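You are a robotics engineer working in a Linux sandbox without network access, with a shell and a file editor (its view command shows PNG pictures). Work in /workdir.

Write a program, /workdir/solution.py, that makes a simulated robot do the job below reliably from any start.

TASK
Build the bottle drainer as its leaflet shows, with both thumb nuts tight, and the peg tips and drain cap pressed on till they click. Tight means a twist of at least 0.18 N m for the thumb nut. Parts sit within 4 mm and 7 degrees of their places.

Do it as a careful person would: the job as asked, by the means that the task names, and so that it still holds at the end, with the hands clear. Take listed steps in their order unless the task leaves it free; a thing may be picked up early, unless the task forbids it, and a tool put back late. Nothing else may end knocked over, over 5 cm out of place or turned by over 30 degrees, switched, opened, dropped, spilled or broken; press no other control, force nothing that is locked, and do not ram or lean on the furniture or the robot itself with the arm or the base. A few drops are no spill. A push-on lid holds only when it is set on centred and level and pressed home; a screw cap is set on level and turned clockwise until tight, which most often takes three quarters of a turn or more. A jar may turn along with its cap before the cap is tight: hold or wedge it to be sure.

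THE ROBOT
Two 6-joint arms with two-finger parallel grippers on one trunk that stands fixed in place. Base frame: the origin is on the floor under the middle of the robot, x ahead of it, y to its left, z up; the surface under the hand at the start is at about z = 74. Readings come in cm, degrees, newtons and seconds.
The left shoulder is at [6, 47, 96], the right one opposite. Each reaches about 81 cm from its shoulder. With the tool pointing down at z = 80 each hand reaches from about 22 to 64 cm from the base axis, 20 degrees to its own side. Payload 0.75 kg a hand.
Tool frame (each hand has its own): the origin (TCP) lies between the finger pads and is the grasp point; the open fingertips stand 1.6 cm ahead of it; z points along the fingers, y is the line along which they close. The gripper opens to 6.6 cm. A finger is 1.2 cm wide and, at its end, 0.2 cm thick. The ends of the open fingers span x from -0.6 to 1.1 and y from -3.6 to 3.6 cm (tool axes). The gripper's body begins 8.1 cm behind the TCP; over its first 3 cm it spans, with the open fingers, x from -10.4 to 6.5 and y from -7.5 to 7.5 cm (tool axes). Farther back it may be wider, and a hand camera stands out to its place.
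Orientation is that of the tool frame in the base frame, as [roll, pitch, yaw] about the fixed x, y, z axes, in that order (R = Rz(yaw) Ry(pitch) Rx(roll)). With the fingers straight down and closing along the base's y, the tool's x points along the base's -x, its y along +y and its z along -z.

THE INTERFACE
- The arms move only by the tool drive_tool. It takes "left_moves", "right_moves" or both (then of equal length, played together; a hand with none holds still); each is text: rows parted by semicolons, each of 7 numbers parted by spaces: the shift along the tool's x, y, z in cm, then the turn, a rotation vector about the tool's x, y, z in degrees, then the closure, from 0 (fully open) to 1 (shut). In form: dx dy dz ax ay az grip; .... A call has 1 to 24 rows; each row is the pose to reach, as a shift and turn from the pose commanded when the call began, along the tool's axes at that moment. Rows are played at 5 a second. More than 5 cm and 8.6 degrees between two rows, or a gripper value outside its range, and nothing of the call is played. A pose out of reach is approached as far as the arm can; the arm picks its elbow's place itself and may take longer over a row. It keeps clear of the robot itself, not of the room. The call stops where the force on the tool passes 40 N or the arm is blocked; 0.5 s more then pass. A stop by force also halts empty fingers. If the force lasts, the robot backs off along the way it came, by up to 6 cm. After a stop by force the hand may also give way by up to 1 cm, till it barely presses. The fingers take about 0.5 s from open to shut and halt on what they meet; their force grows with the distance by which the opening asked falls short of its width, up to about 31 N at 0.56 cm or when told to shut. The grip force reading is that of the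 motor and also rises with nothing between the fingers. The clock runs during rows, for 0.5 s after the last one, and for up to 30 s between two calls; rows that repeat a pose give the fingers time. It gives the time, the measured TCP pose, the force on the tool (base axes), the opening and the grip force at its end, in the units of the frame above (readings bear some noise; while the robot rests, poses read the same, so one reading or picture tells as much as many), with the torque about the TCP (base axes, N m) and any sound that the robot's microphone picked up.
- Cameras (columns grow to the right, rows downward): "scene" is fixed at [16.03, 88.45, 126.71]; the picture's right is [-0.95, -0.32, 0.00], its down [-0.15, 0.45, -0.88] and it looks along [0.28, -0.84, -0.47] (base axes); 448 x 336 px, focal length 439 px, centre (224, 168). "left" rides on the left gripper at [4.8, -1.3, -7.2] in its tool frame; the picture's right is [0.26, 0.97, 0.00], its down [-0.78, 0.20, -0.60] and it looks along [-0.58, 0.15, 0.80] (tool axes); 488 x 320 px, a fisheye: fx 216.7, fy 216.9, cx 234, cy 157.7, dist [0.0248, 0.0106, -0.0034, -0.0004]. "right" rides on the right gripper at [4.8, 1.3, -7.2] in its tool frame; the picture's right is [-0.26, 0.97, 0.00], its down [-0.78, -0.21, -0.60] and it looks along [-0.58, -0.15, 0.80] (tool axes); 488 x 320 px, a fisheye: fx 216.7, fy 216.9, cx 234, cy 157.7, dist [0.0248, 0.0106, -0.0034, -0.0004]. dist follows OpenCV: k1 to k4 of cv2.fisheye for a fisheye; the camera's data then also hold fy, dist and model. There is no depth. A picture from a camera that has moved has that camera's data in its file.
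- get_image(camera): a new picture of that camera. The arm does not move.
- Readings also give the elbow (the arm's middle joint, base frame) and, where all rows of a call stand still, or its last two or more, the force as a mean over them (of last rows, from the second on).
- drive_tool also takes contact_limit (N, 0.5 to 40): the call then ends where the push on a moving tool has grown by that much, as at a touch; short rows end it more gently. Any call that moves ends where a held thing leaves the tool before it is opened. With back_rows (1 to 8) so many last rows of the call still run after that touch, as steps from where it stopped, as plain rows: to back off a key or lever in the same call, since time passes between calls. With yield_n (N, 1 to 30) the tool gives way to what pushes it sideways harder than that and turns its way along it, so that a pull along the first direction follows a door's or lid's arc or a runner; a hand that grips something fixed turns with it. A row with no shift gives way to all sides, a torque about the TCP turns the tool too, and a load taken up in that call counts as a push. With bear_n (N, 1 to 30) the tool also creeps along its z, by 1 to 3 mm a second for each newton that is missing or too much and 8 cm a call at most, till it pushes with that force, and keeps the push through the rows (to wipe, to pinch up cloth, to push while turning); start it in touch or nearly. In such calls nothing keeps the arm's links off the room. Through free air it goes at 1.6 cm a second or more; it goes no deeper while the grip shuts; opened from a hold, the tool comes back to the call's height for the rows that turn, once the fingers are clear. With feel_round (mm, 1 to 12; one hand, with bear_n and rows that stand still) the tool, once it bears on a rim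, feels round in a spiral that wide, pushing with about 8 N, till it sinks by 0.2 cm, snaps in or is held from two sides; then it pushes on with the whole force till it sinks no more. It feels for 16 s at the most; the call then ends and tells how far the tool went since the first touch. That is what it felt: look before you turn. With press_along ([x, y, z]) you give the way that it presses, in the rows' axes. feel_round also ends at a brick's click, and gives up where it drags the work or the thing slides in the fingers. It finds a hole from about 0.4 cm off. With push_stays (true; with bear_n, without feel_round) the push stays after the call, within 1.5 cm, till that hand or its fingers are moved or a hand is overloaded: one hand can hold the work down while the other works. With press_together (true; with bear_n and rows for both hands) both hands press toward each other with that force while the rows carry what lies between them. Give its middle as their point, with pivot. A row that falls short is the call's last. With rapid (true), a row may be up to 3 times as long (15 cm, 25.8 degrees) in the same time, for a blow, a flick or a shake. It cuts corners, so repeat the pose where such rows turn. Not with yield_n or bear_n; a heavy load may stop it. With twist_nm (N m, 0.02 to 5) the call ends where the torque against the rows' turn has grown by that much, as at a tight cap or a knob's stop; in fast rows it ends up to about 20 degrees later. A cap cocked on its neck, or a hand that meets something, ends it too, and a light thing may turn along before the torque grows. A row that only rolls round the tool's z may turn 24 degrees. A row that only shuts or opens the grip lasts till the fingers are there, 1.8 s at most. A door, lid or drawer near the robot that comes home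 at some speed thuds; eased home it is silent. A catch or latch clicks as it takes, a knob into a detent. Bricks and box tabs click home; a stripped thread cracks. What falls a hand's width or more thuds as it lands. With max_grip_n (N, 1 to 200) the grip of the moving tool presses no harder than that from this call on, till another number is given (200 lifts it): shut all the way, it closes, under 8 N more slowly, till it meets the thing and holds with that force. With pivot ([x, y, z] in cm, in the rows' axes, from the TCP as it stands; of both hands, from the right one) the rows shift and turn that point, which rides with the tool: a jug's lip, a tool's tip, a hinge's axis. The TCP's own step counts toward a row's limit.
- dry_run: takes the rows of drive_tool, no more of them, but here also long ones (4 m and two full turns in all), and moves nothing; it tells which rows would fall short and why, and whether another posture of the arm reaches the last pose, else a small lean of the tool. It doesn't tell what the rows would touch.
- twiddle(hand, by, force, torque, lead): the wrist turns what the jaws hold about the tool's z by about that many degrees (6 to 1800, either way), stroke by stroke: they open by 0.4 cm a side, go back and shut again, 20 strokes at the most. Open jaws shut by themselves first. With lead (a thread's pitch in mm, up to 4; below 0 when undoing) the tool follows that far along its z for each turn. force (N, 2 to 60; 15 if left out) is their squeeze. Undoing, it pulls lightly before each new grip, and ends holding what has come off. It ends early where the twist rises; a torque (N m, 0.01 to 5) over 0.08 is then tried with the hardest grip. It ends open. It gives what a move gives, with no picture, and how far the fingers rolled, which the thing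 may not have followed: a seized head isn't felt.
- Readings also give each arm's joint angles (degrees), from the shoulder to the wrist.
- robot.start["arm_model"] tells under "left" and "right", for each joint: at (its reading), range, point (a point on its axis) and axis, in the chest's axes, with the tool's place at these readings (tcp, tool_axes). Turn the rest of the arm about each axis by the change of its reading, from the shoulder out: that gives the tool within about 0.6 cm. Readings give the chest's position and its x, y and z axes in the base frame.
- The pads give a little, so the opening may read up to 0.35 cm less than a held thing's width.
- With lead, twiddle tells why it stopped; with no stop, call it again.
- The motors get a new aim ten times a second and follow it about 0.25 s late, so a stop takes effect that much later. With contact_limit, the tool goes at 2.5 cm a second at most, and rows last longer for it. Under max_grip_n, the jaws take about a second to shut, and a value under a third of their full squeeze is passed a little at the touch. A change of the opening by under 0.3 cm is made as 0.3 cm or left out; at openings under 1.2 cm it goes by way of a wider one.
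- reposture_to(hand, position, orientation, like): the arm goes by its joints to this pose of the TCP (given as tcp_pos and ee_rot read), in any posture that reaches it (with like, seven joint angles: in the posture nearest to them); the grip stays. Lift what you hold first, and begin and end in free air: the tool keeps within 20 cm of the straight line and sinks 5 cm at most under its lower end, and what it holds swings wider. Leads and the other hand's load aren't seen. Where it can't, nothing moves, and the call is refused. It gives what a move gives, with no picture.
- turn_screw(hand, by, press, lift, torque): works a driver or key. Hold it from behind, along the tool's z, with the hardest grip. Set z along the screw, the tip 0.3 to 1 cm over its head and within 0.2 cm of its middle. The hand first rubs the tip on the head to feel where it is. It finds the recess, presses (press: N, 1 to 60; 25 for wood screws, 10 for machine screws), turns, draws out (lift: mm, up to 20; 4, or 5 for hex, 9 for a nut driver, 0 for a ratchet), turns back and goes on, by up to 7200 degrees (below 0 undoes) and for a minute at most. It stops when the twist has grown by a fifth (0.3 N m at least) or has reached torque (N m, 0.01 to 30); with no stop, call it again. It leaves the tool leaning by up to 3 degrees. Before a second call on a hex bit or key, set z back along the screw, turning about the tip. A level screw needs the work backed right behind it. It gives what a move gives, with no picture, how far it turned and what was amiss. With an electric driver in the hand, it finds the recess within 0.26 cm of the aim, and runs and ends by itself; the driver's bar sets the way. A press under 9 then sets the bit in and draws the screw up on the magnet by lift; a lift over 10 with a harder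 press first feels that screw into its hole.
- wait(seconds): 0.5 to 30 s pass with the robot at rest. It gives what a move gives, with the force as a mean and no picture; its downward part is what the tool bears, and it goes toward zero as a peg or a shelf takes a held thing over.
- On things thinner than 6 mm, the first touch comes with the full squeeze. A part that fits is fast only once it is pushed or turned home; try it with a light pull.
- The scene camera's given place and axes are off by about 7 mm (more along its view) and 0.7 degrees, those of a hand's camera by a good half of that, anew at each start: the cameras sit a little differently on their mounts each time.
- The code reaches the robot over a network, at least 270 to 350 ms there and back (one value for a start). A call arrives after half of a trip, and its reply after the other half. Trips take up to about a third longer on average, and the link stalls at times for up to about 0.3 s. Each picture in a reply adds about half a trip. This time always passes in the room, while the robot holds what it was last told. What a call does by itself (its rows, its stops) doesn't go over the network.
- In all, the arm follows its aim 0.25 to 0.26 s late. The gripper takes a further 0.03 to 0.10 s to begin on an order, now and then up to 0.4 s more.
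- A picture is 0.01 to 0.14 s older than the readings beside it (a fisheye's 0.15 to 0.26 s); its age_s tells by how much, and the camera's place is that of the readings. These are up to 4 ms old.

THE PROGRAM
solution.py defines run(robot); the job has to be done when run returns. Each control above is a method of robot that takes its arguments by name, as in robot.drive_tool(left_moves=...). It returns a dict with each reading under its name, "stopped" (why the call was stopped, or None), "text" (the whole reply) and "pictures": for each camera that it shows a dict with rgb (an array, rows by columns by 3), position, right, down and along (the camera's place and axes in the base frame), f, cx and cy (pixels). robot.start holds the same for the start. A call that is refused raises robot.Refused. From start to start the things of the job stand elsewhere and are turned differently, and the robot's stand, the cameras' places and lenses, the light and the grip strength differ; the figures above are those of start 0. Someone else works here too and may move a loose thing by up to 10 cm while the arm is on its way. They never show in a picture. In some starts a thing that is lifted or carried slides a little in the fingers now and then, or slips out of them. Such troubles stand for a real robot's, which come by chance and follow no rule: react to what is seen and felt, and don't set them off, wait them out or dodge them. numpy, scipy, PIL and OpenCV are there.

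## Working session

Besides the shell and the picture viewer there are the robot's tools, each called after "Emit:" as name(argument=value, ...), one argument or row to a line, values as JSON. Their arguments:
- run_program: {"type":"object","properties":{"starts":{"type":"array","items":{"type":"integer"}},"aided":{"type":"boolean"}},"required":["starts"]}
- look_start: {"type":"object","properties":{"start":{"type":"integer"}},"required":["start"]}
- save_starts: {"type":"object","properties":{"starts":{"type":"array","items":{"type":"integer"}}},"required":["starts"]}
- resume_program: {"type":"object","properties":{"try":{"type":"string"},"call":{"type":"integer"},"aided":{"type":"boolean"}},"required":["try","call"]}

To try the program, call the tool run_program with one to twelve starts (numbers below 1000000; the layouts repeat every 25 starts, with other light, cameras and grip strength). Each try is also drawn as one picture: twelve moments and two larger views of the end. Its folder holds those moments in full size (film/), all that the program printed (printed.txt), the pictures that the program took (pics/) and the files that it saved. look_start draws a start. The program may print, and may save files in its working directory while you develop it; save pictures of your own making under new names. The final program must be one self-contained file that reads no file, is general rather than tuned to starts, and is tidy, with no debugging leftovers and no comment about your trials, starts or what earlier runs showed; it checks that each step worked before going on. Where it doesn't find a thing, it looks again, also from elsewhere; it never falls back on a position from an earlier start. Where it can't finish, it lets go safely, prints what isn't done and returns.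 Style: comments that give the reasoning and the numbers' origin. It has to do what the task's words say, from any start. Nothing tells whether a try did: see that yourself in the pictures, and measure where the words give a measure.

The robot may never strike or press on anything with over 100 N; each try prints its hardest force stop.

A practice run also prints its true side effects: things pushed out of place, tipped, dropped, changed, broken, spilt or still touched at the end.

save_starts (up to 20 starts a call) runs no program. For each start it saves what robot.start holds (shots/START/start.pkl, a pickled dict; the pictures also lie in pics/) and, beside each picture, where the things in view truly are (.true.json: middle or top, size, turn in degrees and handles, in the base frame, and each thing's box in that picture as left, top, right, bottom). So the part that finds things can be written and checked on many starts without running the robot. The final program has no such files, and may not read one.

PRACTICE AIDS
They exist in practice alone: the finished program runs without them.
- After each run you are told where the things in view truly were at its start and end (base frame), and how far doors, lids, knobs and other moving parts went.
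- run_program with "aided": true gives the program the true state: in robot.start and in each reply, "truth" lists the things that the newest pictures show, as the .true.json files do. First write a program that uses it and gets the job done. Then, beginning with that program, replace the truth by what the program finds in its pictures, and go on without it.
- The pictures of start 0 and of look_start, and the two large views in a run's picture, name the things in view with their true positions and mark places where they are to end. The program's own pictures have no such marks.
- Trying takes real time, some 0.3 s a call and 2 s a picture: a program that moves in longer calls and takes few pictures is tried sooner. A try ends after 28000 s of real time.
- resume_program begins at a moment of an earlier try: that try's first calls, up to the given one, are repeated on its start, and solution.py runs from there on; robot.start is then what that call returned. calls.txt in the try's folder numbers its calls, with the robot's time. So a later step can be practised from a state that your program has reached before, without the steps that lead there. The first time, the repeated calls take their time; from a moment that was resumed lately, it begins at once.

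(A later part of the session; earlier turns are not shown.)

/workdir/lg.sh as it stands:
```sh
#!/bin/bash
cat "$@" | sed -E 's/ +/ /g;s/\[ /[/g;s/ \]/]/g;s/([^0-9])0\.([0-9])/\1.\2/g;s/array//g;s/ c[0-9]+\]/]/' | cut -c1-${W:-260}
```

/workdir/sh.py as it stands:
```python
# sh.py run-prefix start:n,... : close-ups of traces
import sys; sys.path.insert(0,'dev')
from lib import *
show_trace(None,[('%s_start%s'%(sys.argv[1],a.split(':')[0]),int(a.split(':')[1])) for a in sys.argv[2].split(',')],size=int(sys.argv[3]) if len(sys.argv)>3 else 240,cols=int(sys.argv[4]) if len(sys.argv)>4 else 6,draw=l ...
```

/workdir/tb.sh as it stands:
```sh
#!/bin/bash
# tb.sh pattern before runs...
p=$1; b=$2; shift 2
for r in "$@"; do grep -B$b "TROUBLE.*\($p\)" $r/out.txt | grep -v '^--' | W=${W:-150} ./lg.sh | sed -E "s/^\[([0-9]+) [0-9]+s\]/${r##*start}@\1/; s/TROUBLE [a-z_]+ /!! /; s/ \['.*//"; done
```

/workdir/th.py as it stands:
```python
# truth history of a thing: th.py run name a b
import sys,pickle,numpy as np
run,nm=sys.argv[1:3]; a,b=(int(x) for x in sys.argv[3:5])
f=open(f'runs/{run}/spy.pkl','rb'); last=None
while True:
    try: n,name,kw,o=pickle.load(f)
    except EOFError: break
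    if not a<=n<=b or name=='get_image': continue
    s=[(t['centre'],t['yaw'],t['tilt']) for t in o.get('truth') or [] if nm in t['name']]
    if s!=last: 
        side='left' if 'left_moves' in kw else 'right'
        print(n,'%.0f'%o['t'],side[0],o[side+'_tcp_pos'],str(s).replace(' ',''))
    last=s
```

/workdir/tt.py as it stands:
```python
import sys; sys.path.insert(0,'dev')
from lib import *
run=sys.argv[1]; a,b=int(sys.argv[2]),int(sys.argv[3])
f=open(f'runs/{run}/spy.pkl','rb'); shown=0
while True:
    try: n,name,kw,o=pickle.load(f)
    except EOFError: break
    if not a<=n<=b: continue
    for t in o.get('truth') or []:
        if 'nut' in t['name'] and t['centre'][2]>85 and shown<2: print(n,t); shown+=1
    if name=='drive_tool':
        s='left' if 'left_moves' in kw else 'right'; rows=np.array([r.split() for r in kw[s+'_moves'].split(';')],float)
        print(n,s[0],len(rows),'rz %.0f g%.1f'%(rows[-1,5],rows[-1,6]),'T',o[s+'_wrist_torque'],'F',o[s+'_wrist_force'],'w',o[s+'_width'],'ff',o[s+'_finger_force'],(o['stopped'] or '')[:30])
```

Emit:
run_program(
  starts=[57,58,59,60,61,62,63,64,65,66,67,68],
  aided=true,
)

```text
start 57: the program ran to its end; ended at 2888 s after 1163 calls; force stops 0; side effects: none; picture: runs/016_start57/film.png
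truly, at the start (base frame, cm): drainer base middle [50.3, 3.4, 76.2], turned -97.0 degrees; saucer hoop middle [54.7, 40.0, 78.9], turned 1.0 degrees; bottle peg middle [54.6, -21.7, 80.8], turned -86.0 degrees; saucer hoop middle [54.7, 35.8, 78.9], turned 1.0 degrees; bottle peg middle [55.0, -27.7, 80.8], turned -86.0 degrees; saucer hoop middle [54.8, 31.6, 78.9], turned 1.0 degrees; bottle peg middle [60.6, -21.3, 80.8], turned -86.0 degrees; saucer hoop middle [54.9, 26.3, 78.9], turned 1.0 degrees; bottle peg middle [61.0, -27.3, 80.8], turned -86.0 degrees; square post middle [66.6, -20.9, 82.9], turned -86.0 degrees; square post middle [67.0, -26.9, 82.9], turned -86.0 degrees; cross bar middle [33.6, 8.9, 74.5], turned -88.0 degrees; cutlery box middle [33.3, 32.2, 77.6], turned -108.0 degrees; cutlery divider middle [44.2, 30.9, 79.0], turned -88.0 degrees; peg tip middle [28.0, 15.4, 75.1], turned 99.0 degrees; peg tip middle [29.3, 21.6, 75.1], turned -68.0 degrees
truly, at the end (base frame, cm): drainer base middle [49.3, 3.8, 76.2], turned -99.0 degrees; saucer hoop middle [47.3, 7.8, 79.5], turned -9.0 degrees; bottle peg middle [49.6, 2.5, 81.4], turned -43.0 degrees; saucer hoop middle [47.9, 11.1, 79.5], turned -9.0 degrees; bottle peg middle [43.2, 3.6, 81.4], turned -26.0 degrees; saucer hoop middle [48.5, 14.5, 79.5], turned -9.0 degrees; bottle peg middle [42.4, -1.4, 81.4], turned -38.0 degrees; saucer hoop middle [49.0, 17.9, 79.5], turned -9.0 degrees; bottle peg middle [48.8, -2.4, 81.4], turned -112.0 degrees; square post middle [58.5, 14.5, 83.5], turned 77.0 degrees; square post middle [54.7, -9.2, 83.5], turned -13.0 degrees; cross bar middle [56.6, 2.7, 90.5], turned -99.0 degrees; cutlery box middle [46.8, -8.1, 78.6], turned -99.0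 degrees; cutlery divider middle [46.7, -8.1, 79.9], turned -99.0 degrees; peg tip middle [48.8, -2.4, 87.9], turned 180.0 degrees; peg tip middle [49.6, 2.5, 87.9], turned -169.0 degrees
Trying again: the square post did not enter its seat
Trying again: the cutlery box is not where it was
21 T 4828 cpu 103 mem 228

start 58: the program ran to its end; ended at 2482 s after 1073 calls; force stops 0; side effects: none; picture: runs/016_start58/film.png
truly, at the start (base frame, cm): drainer base middle [57.8, 3.6, 76.2], turned 98.0 degrees; saucer hoop middle [56.8, 40.4, 78.9], turned -1.0 degrees; bottle peg middle [52.8, -18.9, 80.8], turned -107.0 degrees; saucer hoop middle [56.7, 36.2, 78.9], turned -1.0 degrees; bottle peg middle [51.1, -24.7, 80.8], turned -107.0 degrees; saucer hoop middle [56.7, 32.0, 78.9], turned -1.0 degrees; bottle peg middle [58.5, -20.7, 80.8], turned -107.0 degrees; saucer hoop middle [56.6, 26.7, 78.9], turned -1.0 degrees; bottle peg middle [56.8, -26.4, 80.8], turned -107.0 degrees; square post middle [64.3, -22.4, 82.9], turned -107.0 degrees; square post middle [62.6, -28.1, 82.9], turned -107.0 degrees; cross bar middle [29.6, 9.4, 74.5], turned -91.0 degrees; cutlery box middle [39.9, 26.9, 77.6], turned -86.0 degrees; cutlery divider middle [38.3, 38.6, 79.0], turned -97.0 degrees; peg tip middle [40.0, 20.4, 75.1], turned 140.0 degrees; peg tip middle [40.4, -5.0, 75.1], turned -163.0 degrees
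truly, at the end (base frame, cm): drainer base middle [48.3, 2.8, 76.2], turned 103.0 degrees; saucer hoop middle [51.5, 0.4, 79.5], turned -167.0 degrees; bottle peg middle [53.9, 5.3, 81.4], turned -137.0 degrees; saucer hoop middle [52.2, -2.9, 79.5], turned -167.0 degrees; bottle peg middle [52.7, 10.2, 81.4], turned -123.0 degrees; saucer hoop middle [53.2, -6.8, 79.5], turned -167.0 degrees; bottle peg middle [46.4, 8.7, 81.4], turned -3.0 degrees; saucer hoop middle [53.9, -10.0, 79.5], turned 13.0 degrees; bottle peg middle [47.5, 3.8, 81.4], turned 11.0 degrees; square post middle [43.8, -10.6, 83.5], turned 13.0 degrees; square post middle [38.3, 12.7, 83.5], turned 10.0 degrees; cross bar middle [41.2, 1.0, 90.5], turned 103.0 degrees; cutlery box middle [46.0, 14.7, 78.6], turned 103.0 degrees; cutlery divider middle [46.1, 14.7, 79.9], turned 103.0 degrees; peg tip middle [52.7, 10.2, 87.9], turned 154.0 degrees; peg tip middle [46.4, 8.7, 87.9], turned -1.0 degrees
Trying again: the base has been moved
Trying again: the thumb nut does not sit in its place
Trying again: no thumb nut was found
Trying again: no thumb nut was found
Giving up: no thumb nut was found
20 T 4077 cpu 110 mem 221

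start 59: the program ran to its end; ended at 2639 s after 1069 calls; force stops 0; side effects: none; picture: runs/016_start59/film.png
truly, at the start (base frame, cm): drainer base middle [48.3, -0.6, 76.2], turned -89.0 degrees; saucer hoop middle [58.0, 35.4, 78.9], turned -2.0 degrees; bottle peg middle [43.6, -23.4, 80.8], turned -109.0 degrees; saucer hoop middle [57.8, 31.2, 78.9], turned -2.0 degrees; bottle peg middle [41.6, -29.1, 80.8], turned -109.0 degrees; saucer hoop middle [57.7, 27.0, 78.9], turned -2.0 degrees; bottle peg middle [49.3, -25.4, 80.8], turned -109.0 degrees; saucer hoop middle [57.4, 21.7, 78.9], turned -2.0 degrees; bottle peg middle [47.3, -31.1, 80.8], turned -109.0 degrees; square post middle [54.9, -27.4, 82.9], turned -109.0 degrees; square post middle [52.9, -33.1, 82.9], turned -109.0 degrees; cross bar middle [28.2, -6.4, 74.5], turned 99.0 degrees; cutlery box middle [39.4, 22.8, 77.6], turned -39.0 degrees; cutlery divider middle [44.2, 33.1, 79.0], turned -72.0 degrees; peg tip middle [31.8, 11.5, 75.1], turned -8.0 degrees; peg tip middle [29.6, 21.1, 75.1], turned -169.0 degrees
truly, at the end (base frame, cm): drainer base middle [46.5, -1.1, 76.2], turned -89.0 degrees; saucer hoop middle [43.9, 1.8, 79.5], turned 1.0 degrees; bottle peg middle [40.5, -2.5, 81.4], turned -43.0 degrees; saucer hoop middle [43.8, 5.2, 79.5], turned 1.0 degrees; bottle peg middle [47.1, -7.3, 81.4], turned -91.0 degrees; saucer hoop middle [43.7, 8.6, 79.5], turned 1.0 degrees; bottle peg middle [40.6, -7.4, 81.4], turned -44.0 degrees; saucer hoop middle [43.7, 12.0, 79.5], turned 1.0 degrees; bottle peg middle [47.0, -2.3, 81.4], turned -179.0 degrees; square post middle [53.6, 11.0, 83.5], turned 0.0 degrees; square post middle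 [54.1, -12.9, 83.5], turned -92.0 degrees; cross bar middle [53.9, -0.9, 90.5], turned 92.0 degrees; cutlery box middle [46.2, -13.3, 78.6], turned 91.0 degrees; cutlery divider middle [46.2, -13.3, 79.9], turned 91.0 degrees; peg tip middle [40.6, -7.4, 87.9], turned 23.0 degrees; peg tip middle [47.0, -2.3, 87.9], turned 101.0 degrees
21 T 4332 cpu 109 mem 267

start 60: the program ran to its end; ended at 3116 s after 1263 calls; force stops 0; side effects: drainer hoop3 on the floor; drainer tip1 is still touched; picture: runs/016_start60/film.png
truly, at the start (base frame, cm): drainer base middle [55.8, 3.7, 76.2], turned -86.0 degrees; saucer hoop middle [61.8, 39.9, 78.9], turned -5.0 degrees; bottle peg middle [54.5, -21.7, 80.8], turned -85.0 degrees; saucer hoop middle [61.4, 35.7, 78.9], turned -5.0 degrees; bottle peg middle [55.0, -27.7, 80.8], turned -85.0 degrees; saucer hoop middle [61.1, 31.5, 78.9], turned -5.0 degrees; bottle peg middle [60.4, -21.2, 80.8], turned -85.0 degrees; saucer hoop middle [60.6, 26.2, 78.9], turned -5.0 degrees; bottle peg middle [61.0, -27.1, 80.8], turned -85.0 degrees; square post middle [66.4, -20.6, 82.9], turned -85.0 degrees; square post middle [67.0, -26.6, 82.9], turned -85.0 degrees; cross bar middle [32.5, 4.5, 74.5], turned -90.0 degrees; cutlery box middle [38.3, 12.9, 77.6], turned 180.0 degrees; cutlery divider middle [34.8, 24.8, 79.0], turned -86.0 degrees; peg tip middle [38.0, 37.9, 75.1], turned 39.0 degrees; peg tip middle [47.2, 25.2, 75.1], turned -141.0 degrees
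truly, at the end (base frame, cm): drainer base middle [48.1, 1.6, 76.2], turned -89.0 degrees; saucer hoop middle [45.5, 4.6, 79.5], turned 1.0 degrees; bottle peg middle [42.1, 0.3, 81.4], turned -88.0 degrees; saucer hoop middle [45.4, 8.0, 79.5], turned 1.0 degrees; bottle peg middle [48.6, 0.5, 81.4], turned -120.0 degrees; saucer hoop middle [45.3, 11.4, 79.5], turned 1.0 degrees; bottle peg middle [42.2, -4.7, 81.4], turned -31.0 degrees; bottle peg middle [48.8, -4.5, 81.4], turned -123.0 degrees; square post middle [55.2, 13.8, 83.5], turned 89.0 degrees; square post middle [55.8, -10.2, 83.5], turned -92.0 degrees; cross bar middle [55.5, 1.8, 90.5], turned -88.0 degrees; cutlery box middle [47.9, -10.5, 78.6], turned 91.0 degrees; cutlery divider middle [47.9, -10.5, 79.9], turned -89.0 degrees; peg tip middle [38.0, 37.9, 75.1], turned 39.0 degrees; peg tip middle [42.3, -4.9, 93.4], turned 0.0 degrees; peg tip middle [27.9, 18.6, 75.1], turned 80.0 degrees
Trying again: the saucer hoop did not enter its seat
Trying again: the saucer hoop is not where it was
Trying again: no saucer hoop was found
Trying again: the saucer hoop is not where it was
Giving up: no saucer hoop was found
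Trying again: the peg tip did not enter its seat
Trying again: the peg tip did not enter its seat
17 T 5096 cpu 167 mem 223

start 61: the program ran to its end; ended at 2488 s after 1046 calls; force stops 0; side effects: none; picture: runs/016_start61/film.png
truly, at the start (base frame, cm): drainer base middle [52.3, 13.2, 76.2], turned -85.0 degrees; saucer hoop middle [55.1, 48.1, 78.9], turned -4.0 degrees; bottle peg middle [46.4, -8.7, 80.8], turned -106.0 degrees; saucer hoop middle [54.8, 43.9, 78.9], turned -4.0 degrees; bottle peg middle [44.7, -14.5, 80.8], turned -106.0 degrees; saucer hoop middle [54.5, 39.7, 78.9], turned -4.0 degrees; bottle peg middle [52.2, -10.4, 80.8], turned -106.0 degrees; saucer hoop middle [54.2, 34.4, 78.9], turned -4.0 degrees; bottle peg middle [50.5, -16.1, 80.8], turned -106.0 degrees; square post middle [57.9, -12.1, 82.9], turned -106.0 degrees; square post middle [56.3, -17.8, 82.9], turned -106.0 degrees; cross bar middle [24.9, 6.9, 74.5], turned 92.0 degrees; cutlery box middle [32.7, 33.8, 77.6], turned -151.0 degrees; cutlery divider middle [38.1, 43.8, 79.0], turned -124.0 degrees; peg tip middle [30.4, 12.2, 75.1], turned -135.0 degrees; peg tip middle [35.5, 0.8, 75.1], turned 154.0 degrees
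truly, at the end (base frame, cm): drainer base middle [39.9, 11.2, 76.2], turned -91.0 degrees; saucer hoop middle [37.5, 17.8, 79.5], turned -1.0 degrees; bottle peg middle [40.3, 5.0, 81.4], turned -92.0 degrees; saucer hoop middle [37.5, 21.2, 79.5], turned -1.0 degrees; bottle peg middle [40.4, 10.0, 81.4], turned -48.0 degrees; saucer hoop middle [37.6, 24.4, 79.5], turned -1.0 degrees; bottle peg middle [33.8, 5.1, 81.4], turned -102.0 degrees; saucer hoop middle [37.4, 14.4, 79.5], turned -1.0 degrees; bottle peg middle [33.8, 10.2, 81.4], turned -124.0 degrees; square post middle [47.1, -0.9, 83.5], turned -94.0 degrees; square post middle [47.4, 23.1, 83.5], turned -4.0 degrees; cross bar middle [47.2, 11.1, 90.5], turned 89.0 degrees; cutlery box middle [39.1, -1.0, 78.6], turned 89.0 degrees; cutlery divider middle [39.1, -1.1, 79.9], turned -91.0 degrees; peg tip middle [40.3, 5.0, 87.9], turned 90.0 degrees; peg tip middle [33.8, 10.2, 87.9], turned -131.0 degrees
21 T 4172 cpu 116 mem 233

start 62: the program ran to its end; ended at 2829 s after 1196 calls; force stops 0; side effects: none; picture: runs/016_start62/film.png
truly, at the start (base frame, cm): drainer base middle [59.2, 13.5, 76.2], turned -92.0 degrees; saucer hoop middle [62.5, 47.7, 78.9], turned 13.0 degrees; bottle peg middle [54.9, -15.6, 80.8], turned -64.0 degrees; saucer hoop middle [63.5, 43.7, 78.9], turned 13.0 degrees; bottle peg middle [57.6, -21.0, 80.8], turned -64.0 degrees; saucer hoop middle [64.4, 39.6, 78.9], turned 13.0 degrees; bottle peg middle [60.3, -12.9, 80.8], turned -64.0 degrees; saucer hoop middle [65.6, 34.4, 78.9], turned 13.0 degrees; bottle peg middle [63.0, -18.3, 80.8], turned -64.0 degrees; square post middle [65.7, -10.3, 82.9], turned -64.0 degrees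; square post middle [68.4, -15.7, 82.9], turned -64.0 degrees; cross bar middle [36.9, 15.8, 74.5], turned -98.0 degrees; cutlery box middle [40.7, 37.8, 77.6], turned -18.0 degrees; cutlery divider middle [41.5, 47.6, 79.0], turned -79.0 degrees; peg tip middle [48.6, 39.2, 75.1], turned -172.0 degrees; peg tip middle [45.1, 22.4, 75.1], turned -135.0 degrees
truly, at the end (base frame, cm): drainer base middle [52.3, 12.9, 76.2], turned -87.0 degrees; saucer hoop middle [49.7, 15.8, 79.5], turned 3.0 degrees; bottle peg middle [52.8, 11.7, 81.4], turned -9.0 degrees; saucer hoop middle [49.5, 19.4, 79.5], turned 2.0 degrees; bottle peg middle [53.1, 6.7, 81.4], turned 4.0 degrees; saucer hoop middle [49.4, 22.6, 79.5], turned 3.0 degrees; bottle peg middle [46.4, 11.4, 81.4], turned 4.0 degrees; saucer hoop middle [49.2, 26.0, 79.5], turned 3.0 degrees; bottle peg middle [46.6, 6.4, 81.4], turned -14.0 degrees; square post middle [59.1, 25.2, 83.5], turned 91.0 degrees; square post middle [60.3, 1.3, 83.5], turned 1.0 degrees; cross bar middle [59.6, 13.3, 90.5], turned -87.0 degrees; cutlery box middle [52.5, 0.6, 78.6], turned -87.0 degrees; cutlery divider middle [52.5, 0.6, 79.9], turned 93.0 degrees; peg tip middle [46.4, 11.4, 87.9], turned -125.0 degrees; peg tip middle [46.6, 6.4, 87.9], turned -132.0 degrees
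21 T 4532 cpu 94 mem 226

start 63: the program ran to its end; ended at 2500 s after 1044 calls; force stops 0; side effects: none; picture: runs/016_start63/film.png
truly, at the start (base frame, cm): drainer base middle [52.1, 7.8, 76.2], turned -90.0 degrees; saucer hoop middle [51.7, 44.9, 78.9], turned 2.0 degrees; bottle peg middle [43.4, -17.8, 80.8], turned -77.0 degrees; saucer hoop middle [51.9, 40.7, 78.9], turned 2.0 degrees; bottle peg middle [44.7, -23.7, 80.8], turned -77.0 degrees; saucer hoop middle [52.0, 36.5, 78.9], turned 2.0 degrees; bottle peg middle [49.2, -16.5, 80.8], turned -77.0 degrees; saucer hoop middle [52.2, 31.2, 78.9], turned 2.0 degrees; bottle peg middle [50.5, -22.4, 80.8], turned -77.0 degrees; square post middle [55.1, -15.2, 82.9], turned -77.0 degrees; square post middle [56.4, -21.1, 82.9], turned -77.0 degrees; cross bar middle [28.9, 8.3, 74.5], turned -91.0 degrees; cutlery box middle [34.3, 28.4, 77.6], turned 66.0 degrees; cutlery divider middle [37.7, 37.6, 79.0], turned -68.0 degrees; peg tip middle [26.1, 26.6, 75.1], turned 110.0 degrees; peg tip middle [30.1, 38.5, 75.1], turned 174.0 degrees
truly, at the end (base frame, cm): drainer base middle [44.6, 5.6, 76.2], turned -91.0 degrees; saucer hoop middle [42.2, 8.9, 79.5], turned -1.0 degrees; bottle peg middle [45.1, 4.4, 81.4], turned -1.0 degrees; saucer hoop middle [42.2, 12.6, 79.5], turned 179.0 degrees; bottle peg middle [38.6, 4.6, 81.4], turned -17.0 degrees; saucer hoop middle [42.3, 15.7, 79.5], turned -2.0 degrees; bottle peg middle [38.4, -0.4, 81.4], turned -32.0 degrees; saucer hoop middle [42.4, 19.0, 79.5], turned -1.0 degrees; bottle peg middle [45.0, -0.6, 81.4], turned -141.0 degrees; square post middle [52.3, 17.5, 83.5], turned -4.0 degrees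; square post middle [51.7, -6.6, 83.5], turned -95.0 degrees; cross bar middle [52.0, 5.4, 90.5], turned 89.0 degrees; cutlery box middle [43.9, -6.6, 78.6], turned -91.0 degrees; cutlery divider middle [43.9, -6.7, 79.9], turned 89.0 degrees; peg tip middle [38.6, 4.6, 87.9], turned 19.0 degrees; peg tip middle [38.4, -0.4, 87.9], turned -81.0 degrees
Trying again: the divider does not sit in its place
21 T 4134 cpu 116 mem 272

start 64: the program ran to its end; ended at 2408 s after 1040 calls; force stops 0; side effects: none; picture: runs/016_start64/film.png
truly, at the start (base frame, cm): drainer base middle [54.9, 2.5, 76.2], turned -91.0 degrees; saucer hoop middle [60.7, 38.7, 78.9], turned -9.0 degrees; bottle peg middle [48.5, -18.5, 80.8], turned -90.0 degrees; saucer hoop middle [60.0, 34.6, 78.9], turned -9.0 degrees; bottle peg middle [48.5, -24.5, 80.8], turned -90.0 degrees; saucer hoop middle [59.3, 30.4, 78.9], turned -9.0 degrees; bottle peg middle [54.5, -18.5, 80.8], turned -90.0 degrees; saucer hoop middle [58.4, 25.2, 78.9], turned -9.0 degrees; bottle peg middle [54.5, -24.5, 80.8], turned -90.0 degrees; square post middle [60.5, -18.5, 82.9], turned -90.0 degrees; square post middle [60.5, -24.5, 82.9], turned -90.0 degrees; cross bar middle [30.2, 5.3, 74.5], turned -88.0 degrees; cutlery box middle [35.5, 24.0, 77.6], turned -170.0 degrees; cutlery divider middle [41.6, 33.9, 79.0], turned -61.0 degrees; peg tip middle [42.6, 22.6, 75.1], turned 177.0 degrees; peg tip middle [68.9, 15.8, 75.1], turned 102.0 degrees
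truly, at the end (base frame, cm): drainer base middle [45.5, 3.0, 76.2], turned -94.0 degrees; saucer hoop middle [43.1, 6.1, 79.5], turned -4.0 degrees; bottle peg middle [39.4, 2.2, 81.4], turned -49.0 degrees; saucer hoop middle [43.4, 9.7, 79.5], turned -4.0 degrees; bottle peg middle [45.9, 1.7, 81.4], turned -96.0 degrees; saucer hoop middle [43.7, 13.0, 79.5], turned -4.0 degrees; bottle peg middle [39.0, -2.8, 81.4], turned -61.0 degrees; saucer hoop middle [43.9, 16.3, 79.5], turned -4.0 degrees; bottle peg middle [45.5, -3.2, 81.4], turned -139.0 degrees; square post middle [53.7, 14.4, 83.5], turned 82.0 degrees; square post middle [52.0, -9.5, 83.5], turned -98.0 degrees; cross bar middle [52.8, 2.5, 90.5], turned -94.0 degrees; cutlery box middle [44.0, -9.2, 78.6], turned -94.0 degrees; cutlery divider middle [44.0, -9.3, 79.9], turned 86.0 degrees; peg tip middle [45.9, 1.7, 87.9], turned -127.0 degrees; peg tip middle [39.4, 2.2, 87.9], turned 129.0 degrees
21 T 4118 cpu 150 mem 240

start 65: the program ran to its end; ended at 2605 s after 1137 calls; force stops 0; side effects: none; picture: runs/016_start65/film.png
truly, at the start (base frame, cm): drainer base middle [48.5, 4.5, 76.2], turned -90.0 degrees; saucer hoop middle [58.0, 39.5, 78.9], turned 2.0 degrees; bottle peg middle [52.2, -21.1, 80.8], turned -93.0 degrees; saucer hoop middle [58.1, 35.3, 78.9], turned 2.0 degrees; bottle peg middle [51.9, -27.1, 80.8], turned -93.0 degrees; saucer hoop middle [58.2, 31.1, 78.9], turned 2.0 degrees; bottle peg middle [58.2, -21.4, 80.8], turned -93.0 degrees; saucer hoop middle [58.4, 25.8, 78.9], turned 2.0 degrees; bottle peg middle [57.9, -27.4, 80.8], turned -93.0 degrees; square post middle [64.2, -21.7, 82.9], turned -93.0 degrees; square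 post middle [63.9, -27.7, 82.9], turned -93.0 degrees; cross bar middle [27.1, 3.5, 74.5], turned -96.0 degrees; cutlery box middle [29.8, 22.2, 77.6], turned 86.0 degrees; cutlery divider middle [42.0, 30.1, 79.0], turned -106.0 degrees; peg tip middle [36.7, 38.2, 75.1], turned -10.0 degrees; peg tip middle [41.0, -18.8, 75.1], turned 56.0 degrees
truly, at the end (base frame, cm): drainer base middle [42.7, 3.1, 76.2], turned -92.0 degrees; saucer hoop middle [40.3, 6.4, 79.5], turned -2.0 degrees; bottle peg middle [36.7, 2.2, 81.4], turned -61.0 degrees; saucer hoop middle [40.4, 9.6, 79.5], turned -2.0 degrees; bottle peg middle [43.2, 1.9, 81.4], turned -93.0 degrees; saucer hoop middle [40.6, 13.0, 79.5], turned -2.0 degrees; bottle peg middle [36.5, -2.9, 81.4], turned -34.0 degrees; saucer hoop middle [38.6, 13.7, 77.5], turned -22.0 degrees; bottle peg middle [43.1, -3.0, 81.4], turned -123.0 degrees; square post middle [50.5, 14.9, 83.5], turned -3.0 degrees; square post middle [49.8, -9.1, 83.5], turned -95.0 degrees; cross bar middle [50.1, 2.9, 90.5], turned -91.0 degrees; cutlery box middle [41.9, -9.1, 78.6], turned 88.0 degrees; cutlery divider middle [42.0, -9.2, 79.9], turned 88.0 degrees; peg tip middle [43.2, 1.9, 87.9], turned -163.0 degrees; peg tip middle [43.1, -3.0, 87.9], turned -66.0 degrees
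Trying again: the saucer hoop does not sit in its place
Trying again: no hand can take the saucer hoop there
Trying again: no hand can take the saucer hoop there
Trying again: no hand can take the saucer hoop there
Giving up: no hand can take the saucer hoop there
20 T 4260 cpu 125 mem 239

start 66: the program ran to its end; ended at 2577 s after 1109 calls; force stops 0; side effects: none; picture: runs/016_start66/film.png
truly, at the start (base frame, cm): drainer base middle [54.2, 14.6, 76.2], turned -90.0 degrees; saucer hoop middle [57.1, 47.6, 78.9], turned 2.0 degrees; bottle peg middle [54.9, -7.1, 80.8], turned -104.0 degrees; saucer hoop middle [57.3, 43.4, 78.9], turned 2.0 degrees; bottle peg middle [53.5, -13.0, 80.8], turned -104.0 degrees; saucer hoop middle [57.4, 39.2, 78.9], turned 2.0 degrees; bottle peg middle [60.7, -8.5, 80.8], turned -104.0 degrees; saucer hoop middle [57.7, 33.9, 78.9], turned 2.0 degrees; bottle peg middle [59.3, -14.4, 80.8], turned -104.0 degrees; square post middle [66.5, -10.0, 82.9], turned -104.0 degrees; square post middle [65.1, -15.8, 82.9], turned -104.0 degrees; cross bar middle [30.5, 7.6, 74.5], turned 80.0 degrees; cutlery box middle [36.5, 30.8, 77.6], turned 178.0 degrees; cutlery divider middle [32.4, 41.2, 79.0], turned -96.0 degrees; peg tip middle [37.5, 13.1, 75.1], turned -112.0 degrees; peg tip middle [38.8, 7.1, 75.1], turned -71.0 degrees
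truly, at the end (base frame, cm): drainer base middle [47.2, 14.3, 76.2], turned -93.0 degrees; saucer hoop middle [44.9, 17.6, 79.5], turned -3.0 degrees; bottle peg middle [41.2, 13.4, 81.4], turned -47.0 degrees; saucer hoop middle [45.1, 21.0, 79.5], turned -3.0 degrees; bottle peg middle [47.7, 13.1, 81.4], turned -136.0 degrees; saucer hoop middle [45.2, 24.2, 79.5], turned -3.0 degrees; bottle peg middle [40.9, 8.4, 81.4], turned -62.0 degrees; saucer hoop middle [45.3, 27.7, 79.5], turned 177.0 degrees; bottle peg middle [47.4, 8.1, 81.4], turned -124.0 degrees; square post middle [54.0, 1.9, 83.5], turned 84.0 degrees; square post middle [55.2, 25.9, 83.5], turned 84.0 degrees; cross bar middle [54.6, 13.9, 90.5], turned -93.0 degrees; cutlery box middle [46.2, 2.1, 78.6], turned 88.0 degrees; cutlery divider middle [46.2, 2.0, 79.9], turned 88.0 degrees; peg tip middle [47.7, 13.1, 87.9], turned -55.0 degrees; peg tip middle [40.9, 8.4, 87.9], turned -43.0 degrees
21 T 4425 cpu 95 mem 223

start 67: the program ran to its end; ended at 2187 s after 923 calls; force stops 0; side effects: drainer hoop rest on the floor; drainer hoop1 on the floor; drainer hoop3 on the floor; drainer bar on the floor; picture: runs/016_start67/film.png
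truly, at the start (base frame, cm): drainer base middle [53.8, 13.6, 76.2], turned -93.0 degrees; saucer hoop middle [57.9, 47.2, 78.9], turned -4.0 degrees; bottle peg middle [53.9, -8.8, 80.8], turned -98.0 degrees; saucer hoop middle [57.6, 43.0, 78.9], turned -4.0 degrees; bottle peg middle [53.0, -14.8, 80.8], turned -98.0 degrees; saucer hoop middle [57.4, 38.9, 78.9], turned -4.0 degrees; bottle peg middle [59.8, -9.7, 80.8], turned -98.0 degrees; saucer hoop middle [57.1, 33.6, 78.9], turned -4.0 degrees; bottle peg middle [58.9, -15.6, 80.8], turned -98.0 degrees; square post middle [65.7, -10.6, 82.9], turned -98.0 degrees; square post middle [64.9, -16.5, 82.9], turned -98.0 degrees; cross bar middle [32.1, 13.5, 74.5], turned -89.0 degrees; cutlery box middle [45.8, 38.5, 77.6], turned -151.0 degrees; cutlery divider middle [32.9, 34.8, 79.0], turned -125.0 degrees; peg tip middle [70.6, 42.2, 75.1], turned 163.0 degrees; peg tip middle [36.2, 4.1, 75.1], turned 79.0 degrees
truly, at the end (base frame, cm): drainer base middle [40.3, 9.8, 76.2], turned -69.0 degrees; saucer hoop middle [57.4, 9.7, 74.5], turned -29.0 degrees; bottle peg middle [53.7, -8.8, 80.8], turned -99.0 degrees; saucer hoop middle [23.2, 12.5, 3.2], turned 109.0 degrees; bottle peg middle [52.8, -14.8, 80.8], turned -99.0 degrees; saucer hoop middle [40.9, 23.3, 76.6], turned 20.0 degrees; bottle peg middle [59.6, -9.8, 80.8], turned -99.0 degrees; square post middle [51.6, 1.3, 83.5], turned -69.0 degrees; square post middle [42.8, 23.6, 83.5], turned 111.0 degrees; cross bar middle [11.3, -22.1, 4.7], turned 62.0 degrees; cutlery box middle [44.3, -1.7, 78.6], turned -68.0 degrees; cutlery divider middle [44.3, -1.8, 79.9], turned 111.0 degrees; peg tip middle [70.6, 42.2, 75.1],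 turned 163.0 degrees; peg tip middle [30.8, -2.7, 75.1], turned 14.0 degrees; peg tip middle [37.5, 43.5, 75.1], turned -108.0 degrees; peg tip middle [39.6, 49.5, 75.1], turned -2.0 degrees
Trying again: the left arm was stopped: stopped in row 10 (left hand): the held thing left the tool; the commanded pose is now the measured one
Trying again: no hand can take the cross bar there
Trying again: no hand can take the cross bar there
Trying again: no hand can take the cross bar there
Giving up: no hand can take the cross bar there
Trying again: the left arm was stopped: stopped in row 17 (left hand): the held thing left the tool; the commanded pose is now the measured one
8 T 3227 cpu 83 mem 226

start 68: the program ran to its end; ended at 2781 s after 1134 calls; force stops 0; side effects: none; picture: runs/016_start68/film.png
truly, at the start (base frame, cm): drainer base middle [53.5, 4.5, 76.2], turned -90.0 degrees; saucer hoop middle [59.4, 37.1, 78.9], turned 2.0 degrees; bottle peg middle [49.5, -17.4, 80.8], turned -90.0 degrees; saucer hoop middle [59.5, 32.9, 78.9], turned 2.0 degrees; bottle peg middle [49.5, -23.4, 80.8], turned -90.0 degrees; saucer hoop middle [59.7, 28.7, 78.9], turned 2.0 degrees; bottle peg middle [55.5, -17.4, 80.8], turned -90.0 degrees; saucer hoop middle [59.8, 23.4, 78.9], turned 2.0 degrees; bottle peg middle [55.5, -23.4, 80.8], turned -90.0 degrees; square post middle [61.5, -17.3, 82.9], turned -90.0 degrees; square post middle [61.5, -23.3, 82.9], turned -90.0 degrees; cross bar middle [33.7, 5.8, 74.5], turned 86.0 degrees; cutlery box middle [39.4, 27.4, 77.6], turned 138.0 degrees; cutlery divider middle [45.7, 38.0, 79.0], turned -76.0 degrees; peg tip middle [30.2, 22.3, 75.1], turned -75.0 degrees; peg tip middle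 [68.7, 13.7, 75.1], turned 178.0 degrees
truly, at the end (base frame, cm): drainer base middle [49.0, 4.4, 76.2], turned -92.0 degrees; saucer hoop middle [46.6, 7.5, 79.5], turned -2.0 degrees; bottle peg middle [49.5, 3.2, 81.4], turned -16.0 degrees; saucer hoop middle [46.8, 11.0, 79.5], turned -2.0 degrees; bottle peg middle [43.0, 3.4, 81.4], turned -17.0 degrees; saucer hoop middle [46.9, 14.5, 79.5], turned -2.0 degrees; bottle peg middle [42.7, -1.6, 81.4], turned -59.0 degrees; saucer hoop middle [47.0, 17.7, 79.5], turned -2.0 degrees; bottle peg middle [49.2, -1.8, 81.4], turned -126.0 degrees; square post middle [56.9, 16.1, 83.5], turned 85.0 degrees; square post middle [55.9, -7.9, 83.5], turned -95.0 degrees; cross bar middle [56.4, 4.1, 90.5], turned 88.0 degrees; cutlery box middle [48.1, -7.7, 78.6], turned -92.0 degrees; cutlery divider middle [48.2, -7.7, 79.9], turned 88.0 degrees; peg tip middle [42.7, -1.6, 87.9], turned 28.0 degrees; peg tip middle [43.0, 3.4, 87.9], turned -134.0 degrees
21 T 4502 cpu 106 mem 226
```

```bash
cd /workdir; W=170 ./tb.sh "nut does not sit" 16 runs/016_start58; echo; W=170 ./tb.sh "hoop does not sit" 12 runs/016_start65; echo; W=170 ./tb.sh "hoop did not enter" 26 runs/016_start60
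```

```text
58@419 ===== thumb nut R5 .99
58@422 #32 take thumb nut base [71] share .73 off [-.1 .18 .01 0. -0. 0.]
58@425 gripped 2.62 [-.04 0. -.06]
58@433 #33 sight thumb nut base [75, -100] .86:.12 .80:.21 2 share .72 unsure .045 off [.06 .14 .05 .1 .78 .01]
58@436 in [.1 .11 .52] entry 1.05 [.07 -.02 .49] [.03 -.09 .04]
58@442 #34 nut thumb nut base [83] .71 [.11 .09 .65] 0 [40.29 -10.35]
58@455 TRUTH drainer base [47.4 2.1 76.2] tilt 0 yaw 101.00 hand 22
58@457 twists [0 0 0 0 0 0 0 0 0 0 0 0 0] 4.54
58@459 TRUTH drainer base [48.3 2.7 76.2] tilt 0 yaw 103.00 hand 23
58@460 !
58@461 #35 nut thumb nut base [14] .27 [-.67 .03 .69] 0 [40.29 -10.35]
58@462 !! the base has been moved
58@480 looked again [40.22 -10.27 91.] []
58@484 #36 nut thumb nut base [80] .19 [.14 .43 .62] 0 [44.01 -10.8]
58@486 #37 done thumb nut base [71, 79] share .25 [.07 -.07 -.55] true None
58@491 #38 done thumb nut base [73, 75] share .26 [.06 -.11 -.29] true None
58@491 !! the thumb nut does not sit in its place

65@791 press 7 [-.05 -.05 -.22]
65@796 #71 done saucer hoop base [70, 59] share .79 [-.03 0. -.11] true (([.26, .06, -.05]), 5)
65@796 ===== saucer hoop L10 .84
65@798 #72 take saucer hoop base [-100] share .77 off [-.19 .06 0. -.3 .41 -.13]
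65@801 gripped 1.06 [.03 .02 -.11]
65@807 held [.49 .58 .47 .59 .49]
65@807 #73 sight saucer hoop base [45, 53] 2 share .58 unsure .075 off [.19 .1 -.48 .71 -4.72 .68]
65@810 in [-0. -.11 .64] entry 1.70 [.59 .22 .96] [-.43 -.03 -.42]
65@812 press 7 [-.48 .38 -1.18]
65@814 TRUTH saucer hoop [38.6 13.7 77.5] tilt 60 yaw -22.00 hand 7
65@817 #74 done saucer hoop base [62, 60] share .31 [-.07 .11 -.07] true None
65@823 #75 done saucer hoop base [26, -100] share .24 [-.11 .05 -.12] true None
65@823 !! the saucer hoop does not sit in its place

60@856 ===== saucer hoop L16 .96
60@858 #82 take saucer hoop base [-100] share .81 off [-.09 -.02 -0. -.58 .45 .32]
60@861 gripped 1.05 [.15 .11 -.04]
60@867 held [.27 .33 .28 .36 .28]
60@867 #83 sight saucer hoop base [43, 77] 2 share .33 unsure .104 off [-.4 .09 -1.11 .55 -2.73 .34]
60@870 held [.27 .25 .29 .38 .27]
60@870 #84 sight saucer hoop base [43, 77, 54] 3 share .27 unsure .075 off [-.06 .08 -.16 -.62 .39 -1.06]
60@872 held [.31 .28 .27 .35 .28]
60@872 #85 sight saucer hoop base [43, 77, 54, 49] 4 share .31 unsure .052 off [-.03 -.16 -.01 -.93 3.46 -.11]
60@875 in [1.26 .06 1.83] entry 1.70 [1.55 .22 2.57] [1.01 .24 .87]
60@879 held [.22 .19 .21 .31 .21]
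60@879 #86 sight saucer hoop base [49, 53] 2 share .22 unsure .098 off [.17 -0. .13 .33 -3.38 .55]
60@881 #87 sight saucer hoop base [49, 53, 57] 3 share .23 unsure .067 off [-.18 -0. .26 -.32 -5.65 -.91]
60@883 #88 sight saucer hoop base [49, 53, 57, 41] 3 share .23 unsure .071 off [.38 .1 .22 .3 1.28 .27]
60@886 in [1.11 -.03 2.1] entry 1.70 [.23 .17 .73] [.3 .05 .63]
60@890 held [.23 .23 .17 .34 .23]
60@890 #89 sight saucer hoop base [44, 49] 2 share .23 unsure .079 off [-.31 -.09 -.08 -0. .02 .77]
60@892 held [.22 .25 .23 .3 .26]
60@892 #90 sight saucer hoop base [44, 49, 53] 3 share .22 unsure .078 off [-.23 .1 .47 -.49 -1.14 -.44]
60@894 #91 sight saucer hoop base [44, 49, 53, 49] 4 share .28 unsure .057 off [-.17 -.16 -.08 -.31 .27 .42]
60@897 in [.99 .25 1.78] entry 1.70 [.19 -.07 .83] [.35 .03 .48]
60@899 held [.13 .12 .2 .34 .21]
60@901 #92 sight saucer hoop base [46] 1 share .32 unsure .187 off [-.11 .02 -.11 .27 -1.27 .16]
60@904 #93 sight saucer hoop base [46, -100] 1 share .32 unsure .187 off [-.11 .02 -.11 .27 -1.27 .16]
60@906 #94 sight saucer hoop base [46, -100, 49] 2 share .32 unsure .094 off [.13 .1 -0. .62 -4.04 .21]
60@909 in [1.12 .54 1.49] entry 1.70 [.29 .08 1.03] [.34 -.09 .73]
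60@910 !! the saucer hoop did not enter its seat
```

```bash
cd /workdir; W=150 ./tb.sh "held thing" 9 runs/016_start67; echo;  W=170 ./tb.sh "post did not" 22 runs/016_start57;  W=170 ./tb.sh "divider does not" 8 runs/016_start63
```

```text
67@225 press 7 [-.16 -.14 -.35]
67@227 held [.71 .71 .69 .76 .66]
67@227 #19 sunk square post base [68, -100] .71 [-.08 -.05 -.22]
67@232 #20 done square post base [66, -100] share .78 [.02 .03 .06] true (([.01, .06, -0.]), 0)
67@232 ===== cross bar L20 1.30
67@235 #21 take cross bar base [50] share .52 off [-.24 -.04 .01 0. -0. .48]
67@238 gripped 1.49 [-.02 .07 -.14]
67@240 TRUTH cross bar [37.6 9.2 77.7] tilt 92 yaw -140.00 hand 14
67@240 !
67@240 !! the left arm was stopped: stopped in row 10 (left hand): the held thing left the tool; the commanded pose is now the measured o
67@866 #65 take saucer hoop base [-100] share .77 off [-.05 -.06 -0. -.4 -.28 -.11]
67@869 gripped 1.06 [-.13 -.1 -.24]
67@871 TRUTH drainer base [40.3 9.8 76.2] tilt 0 yaw -69.00 hand 28
67@871 TRUTH saucer hoop [57.4 9.7 74.5] tilt 88 yaw -29.00 hand 29
67@871 TRUTH saucer hoop [23. 12.3 3.3] tilt 55 yaw 108.00 hand 94
67@871 TRUTH saucer hoop [40.9 23.3 76.6] tilt 98 yaw 20.00 hand 32
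67@871 TRUTH saucer hoop [40.9 27.3 10.2] tilt 168 yaw 173.00 hand 90
67@871 TRUTH cross bar [10.8 -21.3 5.] tilt 167 yaw 69.00 hand 93
67@871 !
67@871 !! the left arm was stopped: stopped in row 17 (left hand): the held thing left the tool; the commanded pose is now the measured 

57@114 !
57@114 press 8 [-.01 0. .13]
57@117 ===== square post R45+L55 5.80
57@119 #4 take square post base [-100] share .69 off [.03 .1 -.01 .28 -.21 -1.1]
57@122 gripped 1.10 [-0. -.07 -.04]
57@128 #5 take square post base [60] share .68 off [-.16 -.25 -.19 -.79 .25 .69]
57@131 gripped 1.10 [.03 -.05 .02]
57@136 held [.6 .62 .66 .57 .6]
57@138 held [.48 .61 .67 .21 .32]
57@138 #6 sight square post base [66] 1 share .67 unsure .253 off [-.02 .06 -1.3 -.02 1.08 -.61]
57@141 held [.54 .65 .69 .54 .54]
57@141 #7 sight square post base [66, 59] 2 share .69 unsure .092 off [-.04 -.01 -1.29 -.2 1.02 -.93]
57@144 in [.15 -.01 2.82] entry 3.40 [-.43 .15 -.23] [-.14 .11 .13]
57@148 #8 sight square post base [59] 1 share .73 unsure .376 off [-.04 .06 .04 -.05 -1.13 -.39]
57@151 #9 sight square post base [59, 68] 2 share .70 unsure .082 off [.06 .07 -.1 -.09 -1.16 -.26]
57@154 in [.35 -.36 3.21] entry 3.40 [.41 -.23 1.38] [-.22 .04 -.17]
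57@158 #10 sight square post base [70] 1 share .78 unsure .142 off [-.16 -.13 -.06 -.35 -1.08 -.05]
57@161 #11 sight square post base [70, 58] 2 share .74 unsure .079 off [-.14 -.14 -.08 -.38 -1.14 -.47]
57@164 in [.35 -.19 3.24] entry 3.40 [.02 -.19 .79] [.08 -.11 .33]
57@168 #12 sight square post base [56] 1 share .69 unsure .386 off [-.01 .02 .06 0. -1.12 -.48]
57@171 #13 sight square post base [56, 71] 2 share .72 unsure .082 off [-0. .04 .08 .12 -1.92 -.41]
57@174 in [.37 -.26 3.43] entry 3.40 [.1 -.11 1.03] [-.05 -.08 .17]
57@175 !! the square post did not enter its seat
63@719 ===== divider L45 2.89
63@722 #61 take divider base [54] share .48 off [.03 .03 -.01 .38 -.71 .29]
63@725 gripped .29 [.05 .05 -.16]
63@734 #62 sight divider base [62, 54] .52:.11 .56:.15 2 share .71 unsure .047 off [-.05 .04 .02 .4 .4 .05]
63@737 in [-.02 .16 5.42] entry 6.85 [-.17 -.03 .3] [.16 -.19 .57]
63@739 press 7 [.03 .06 -.07]
63@744 #63 done divider base [50, 53] share .37 [.09 .03 .78] true (([.15, .02, .05]), 0)
63@749 #64 done divider base [67, 82] share .30 [.06 .05 .75] true (([.15, .01, .05]), 0)
63@749 !! the divider does not sit in its place
```

```bash
cd /workdir; python sh.py 016 65:73,60:83,60:86,58:34,58:35,67:21,67:65 300 5; grep -n "  ! " runs/016_start58/out.txt | cut -c1-200; python tt.py 016_start58 442 461 | cut -c1-100;  python th.py 016_start60 'hoop' 861 876 | cut -c1-170; python th.py 016_start65 'hoop' 801 814 | sed 's/\[(.*),(/(/'
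```

```text
20:[141 354s c20]   ! ['heard: snap']
82:[460 1010s c37]   ! ['heard: thud']
203:[993 2290s c101]   ! ['heard: snap']
211:[1015 2342s c102]   ! ['heard: snap']
219:[1034 2384s c104]   ! ['heard: snap']
227:[1054 2431s c106]   ! ['heard: snap']
443 r 6 rz 0 g0.3 T [-0.27, 0.17, -0.02] F [2.1, 3.1, 4.9] w 4.62 ff 0.0 
444 r 8 rz 0 g0.3 T [-0.23, 0.16, 0.01] F [2.3, 1.5, 4.4] w 4.62 ff 0.0 
445 r 3 rz 24 g0.3 T [0.17, -0.25, 0.0] F [-8.3, -8.4, -1.3] w 4.62 ff 0.1 
446 r 3 rz 24 g0.3 T [0.03, -0.03, 0.0] F [-5.5, -5.4, 1.0] w 4.62 ff 0.0 
447 r 3 rz 24 g0.3 T [0.18, -0.19, 0.02] F [-7.4, -7.7, -1.1] w 4.62 ff 0.1 
448 r 3 rz 24 g0.3 T [0.19, -0.2, 0.03] F [-7.0, -9.5, -3.3] w 4.62 ff 0.0 
449 r 3 rz 24 g0.3 T [0.11, -0.19, 0.04] F [-7.9, -10.4, -1.6] w 4.62 ff 0.0 
450 r 3 rz 24 g0.3 T [-0.25, 0.11, 0.03] F [5.6, 5.1, 4.4] w 4.62 ff 0.0 
451 r 3 rz 24 g0.3 T [0.24, -0.11, 0.0] F [-7.9, -8.8, -2.8] w 4.62 ff 0.1 
452 r 3 rz 24 g0.3 T [0.2, -0.1, 0.07] F [-5.4, -3.7, 0.2] w 4.62 ff 0.4 
453 r 3 rz 24 g0.3 T [0.13, -0.19, 0.16] F [-11.3, -10.4, -2.3] w 4.59 ff 0.0 
454 r 3 rz 24 g0.3 T [-0.23, 0.33, 0.12] F [-1.7, 2.7, 4.4] w 4.56 ff 0.0 
455 r 3 rz 24 g0.3 T [0.17, -0.07, 0.15] F [-10.5, -6.3, 0.2] w 4.56 ff 0.0 
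456 r 3 rz 24 g0.3 T [-0.03, -0.05, 0.14] F [-8.2, 0.1, 2.2] w 4.56 ff 0.0 
457 r 1 rz 8 g0.3 T [-0.17, 0.0, 0.31] F [-7.3, 0.5, 1.0] w 4.54 ff 0.1 
458 r 2 rz 0 g0.4 T [-0.2, 0.26, 0.2] F [-1.1, 5.1, 3.1] w 3.73 ff 0.1 
459 r 20 rz -160 g0.4 T [0.22, -0.18, -0.29] F [-2.6, -8.3, -5.1] w 3.75 ff 0.1 
460 r 19 rz -137 g0.4 T [0.15, -0.24, -0.03] F [-2.6, -3.7, -5.2] w 3.75 ff 0.1 
861 2130 l [60.79, 25.31, 83.79] [([45.5,4.6,79.5],1.0,5),([45.4,8.0,79.5],1.0,5),([45.3,11.4,79.5],1.0,5),([60.6,26.2,78.9],-5.0,9)]
862 2133 l [60.53, 24.54, 89.07] [([45.5,4.6,79.5],1.0,5),([45.4,8.0,79.5],1.0,5),([45.3,11.4,79.5],1.0,5),([60.1,24.1,84.0],-4.0,11)]
863 2137 l [45.79, 15.45, 92.25] [([45.5,4.6,79.5],1.0,5),([45.4,8.0,79.5],1.0,5),([45.3,11.2,79.5],1.0,8),([45.4,14.0,87.8],0.0,25)]
864 2140 l [46.47, 15.55, 89.07] [([45.5,4.6,79.5],1.0,5),([45.4,8.0,79.5],1.0,5),([45.3,11.3,79.5],1.0,7),([45.8,14.6,87.5],0.0,30)]
866 2146 r [42.97, 2.66, 89.5] [([45.5,4.6,79.5],1.0,5),([45.4,8.0,79.5],1.0,5),([45.3,11.2,79.5],1.0,7),([45.8,14.6,87.4],0.0,30)]
868 2152 r [41.87, 2.94, 88.99] [([45.5,4.6,79.5],1.0,5),([45.4,8.0,79.5],1.0,5),([45.3,11.2,79.5],1.0,7),([45.8,14.6,87.4],0.0,31)]
873 2165 l [46.34, 15.37, 88.92] [([45.5,4.6,79.5],1.0,5),([45.4,8.0,79.5],1.0,5),([45.3,11.2,79.5],1.0,7),([45.7,14.6,87.4],1.0,29)]
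874 2166 l [45.98, 15.24, 87.21] [([45.5,4.6,79.5],1.0,5),([45.4,8.0,79.5],1.0,5),([45.3,11.2,79.5],1.0,7),([45.5,14.7,87.3],2.0,31)]
875 2169 l [46.09, 15.09, 86.47] [([45.5,4.6,79.5],1.0,5),([45.4,8.0,79.5],1.0,5),([45.3,11.2,79.5],1.0,8),([45.5,14.7,87.2],2.0,31)]
876 2172 l [45.45, 15.15, 87.06] [([45.5,4.6,79.5],1.0,5),([45.4,8.0,79.5],1.0,5),([45.3,11.4,79.5],1.0,5),([44.9,14.8,87.7],1.0,29)]
801 1814 l [58.44, 25.26, 83.83] ([58.1,25.9,78.9],2.0,9)]
802 1817 l [58.19, 24.3, 89.22] ([57.9,23.6,84.2],2.0,12)]
803 1821 l [40.77, 16.49, 90.69] ([40.6,15.0,85.7],-2.0,20)]
804 1824 l [40.82, 16.56, 87.99] ([40.5,15.1,83.0],-2.0,20)]
806 1828 r [29.38, -14.68, 85.07] ([40.5,15.1,83.0],-2.0,21)]
808 1831 l [40.92, 16.91, 87.79] ([40.5,15.2,83.0],-2.0,23)]
809 1833 l [40.13, 16.57, 86.42] ([39.8,15.0,81.6],-2.0,22)]
810 1835 l [40.52, 16.53, 85.77] ([40.1,14.9,81.0],-3.0,23)]
811 1837 l [40.59, 16.7, 84.98] ([40.0,14.7,80.4],-3.0,28)]
812 1838 l [40.2, 16.9, 83.95] ([39.5,15.0,79.4],-3.0,27)]
813 1840 l [40.48, 16.64, 83.97] ([39.8,14.8,79.3],-3.0,27)]
814 1841 l [40.53, 16.59, 83.95] ([38.6,13.7,77.5],-22.0,60)]
```

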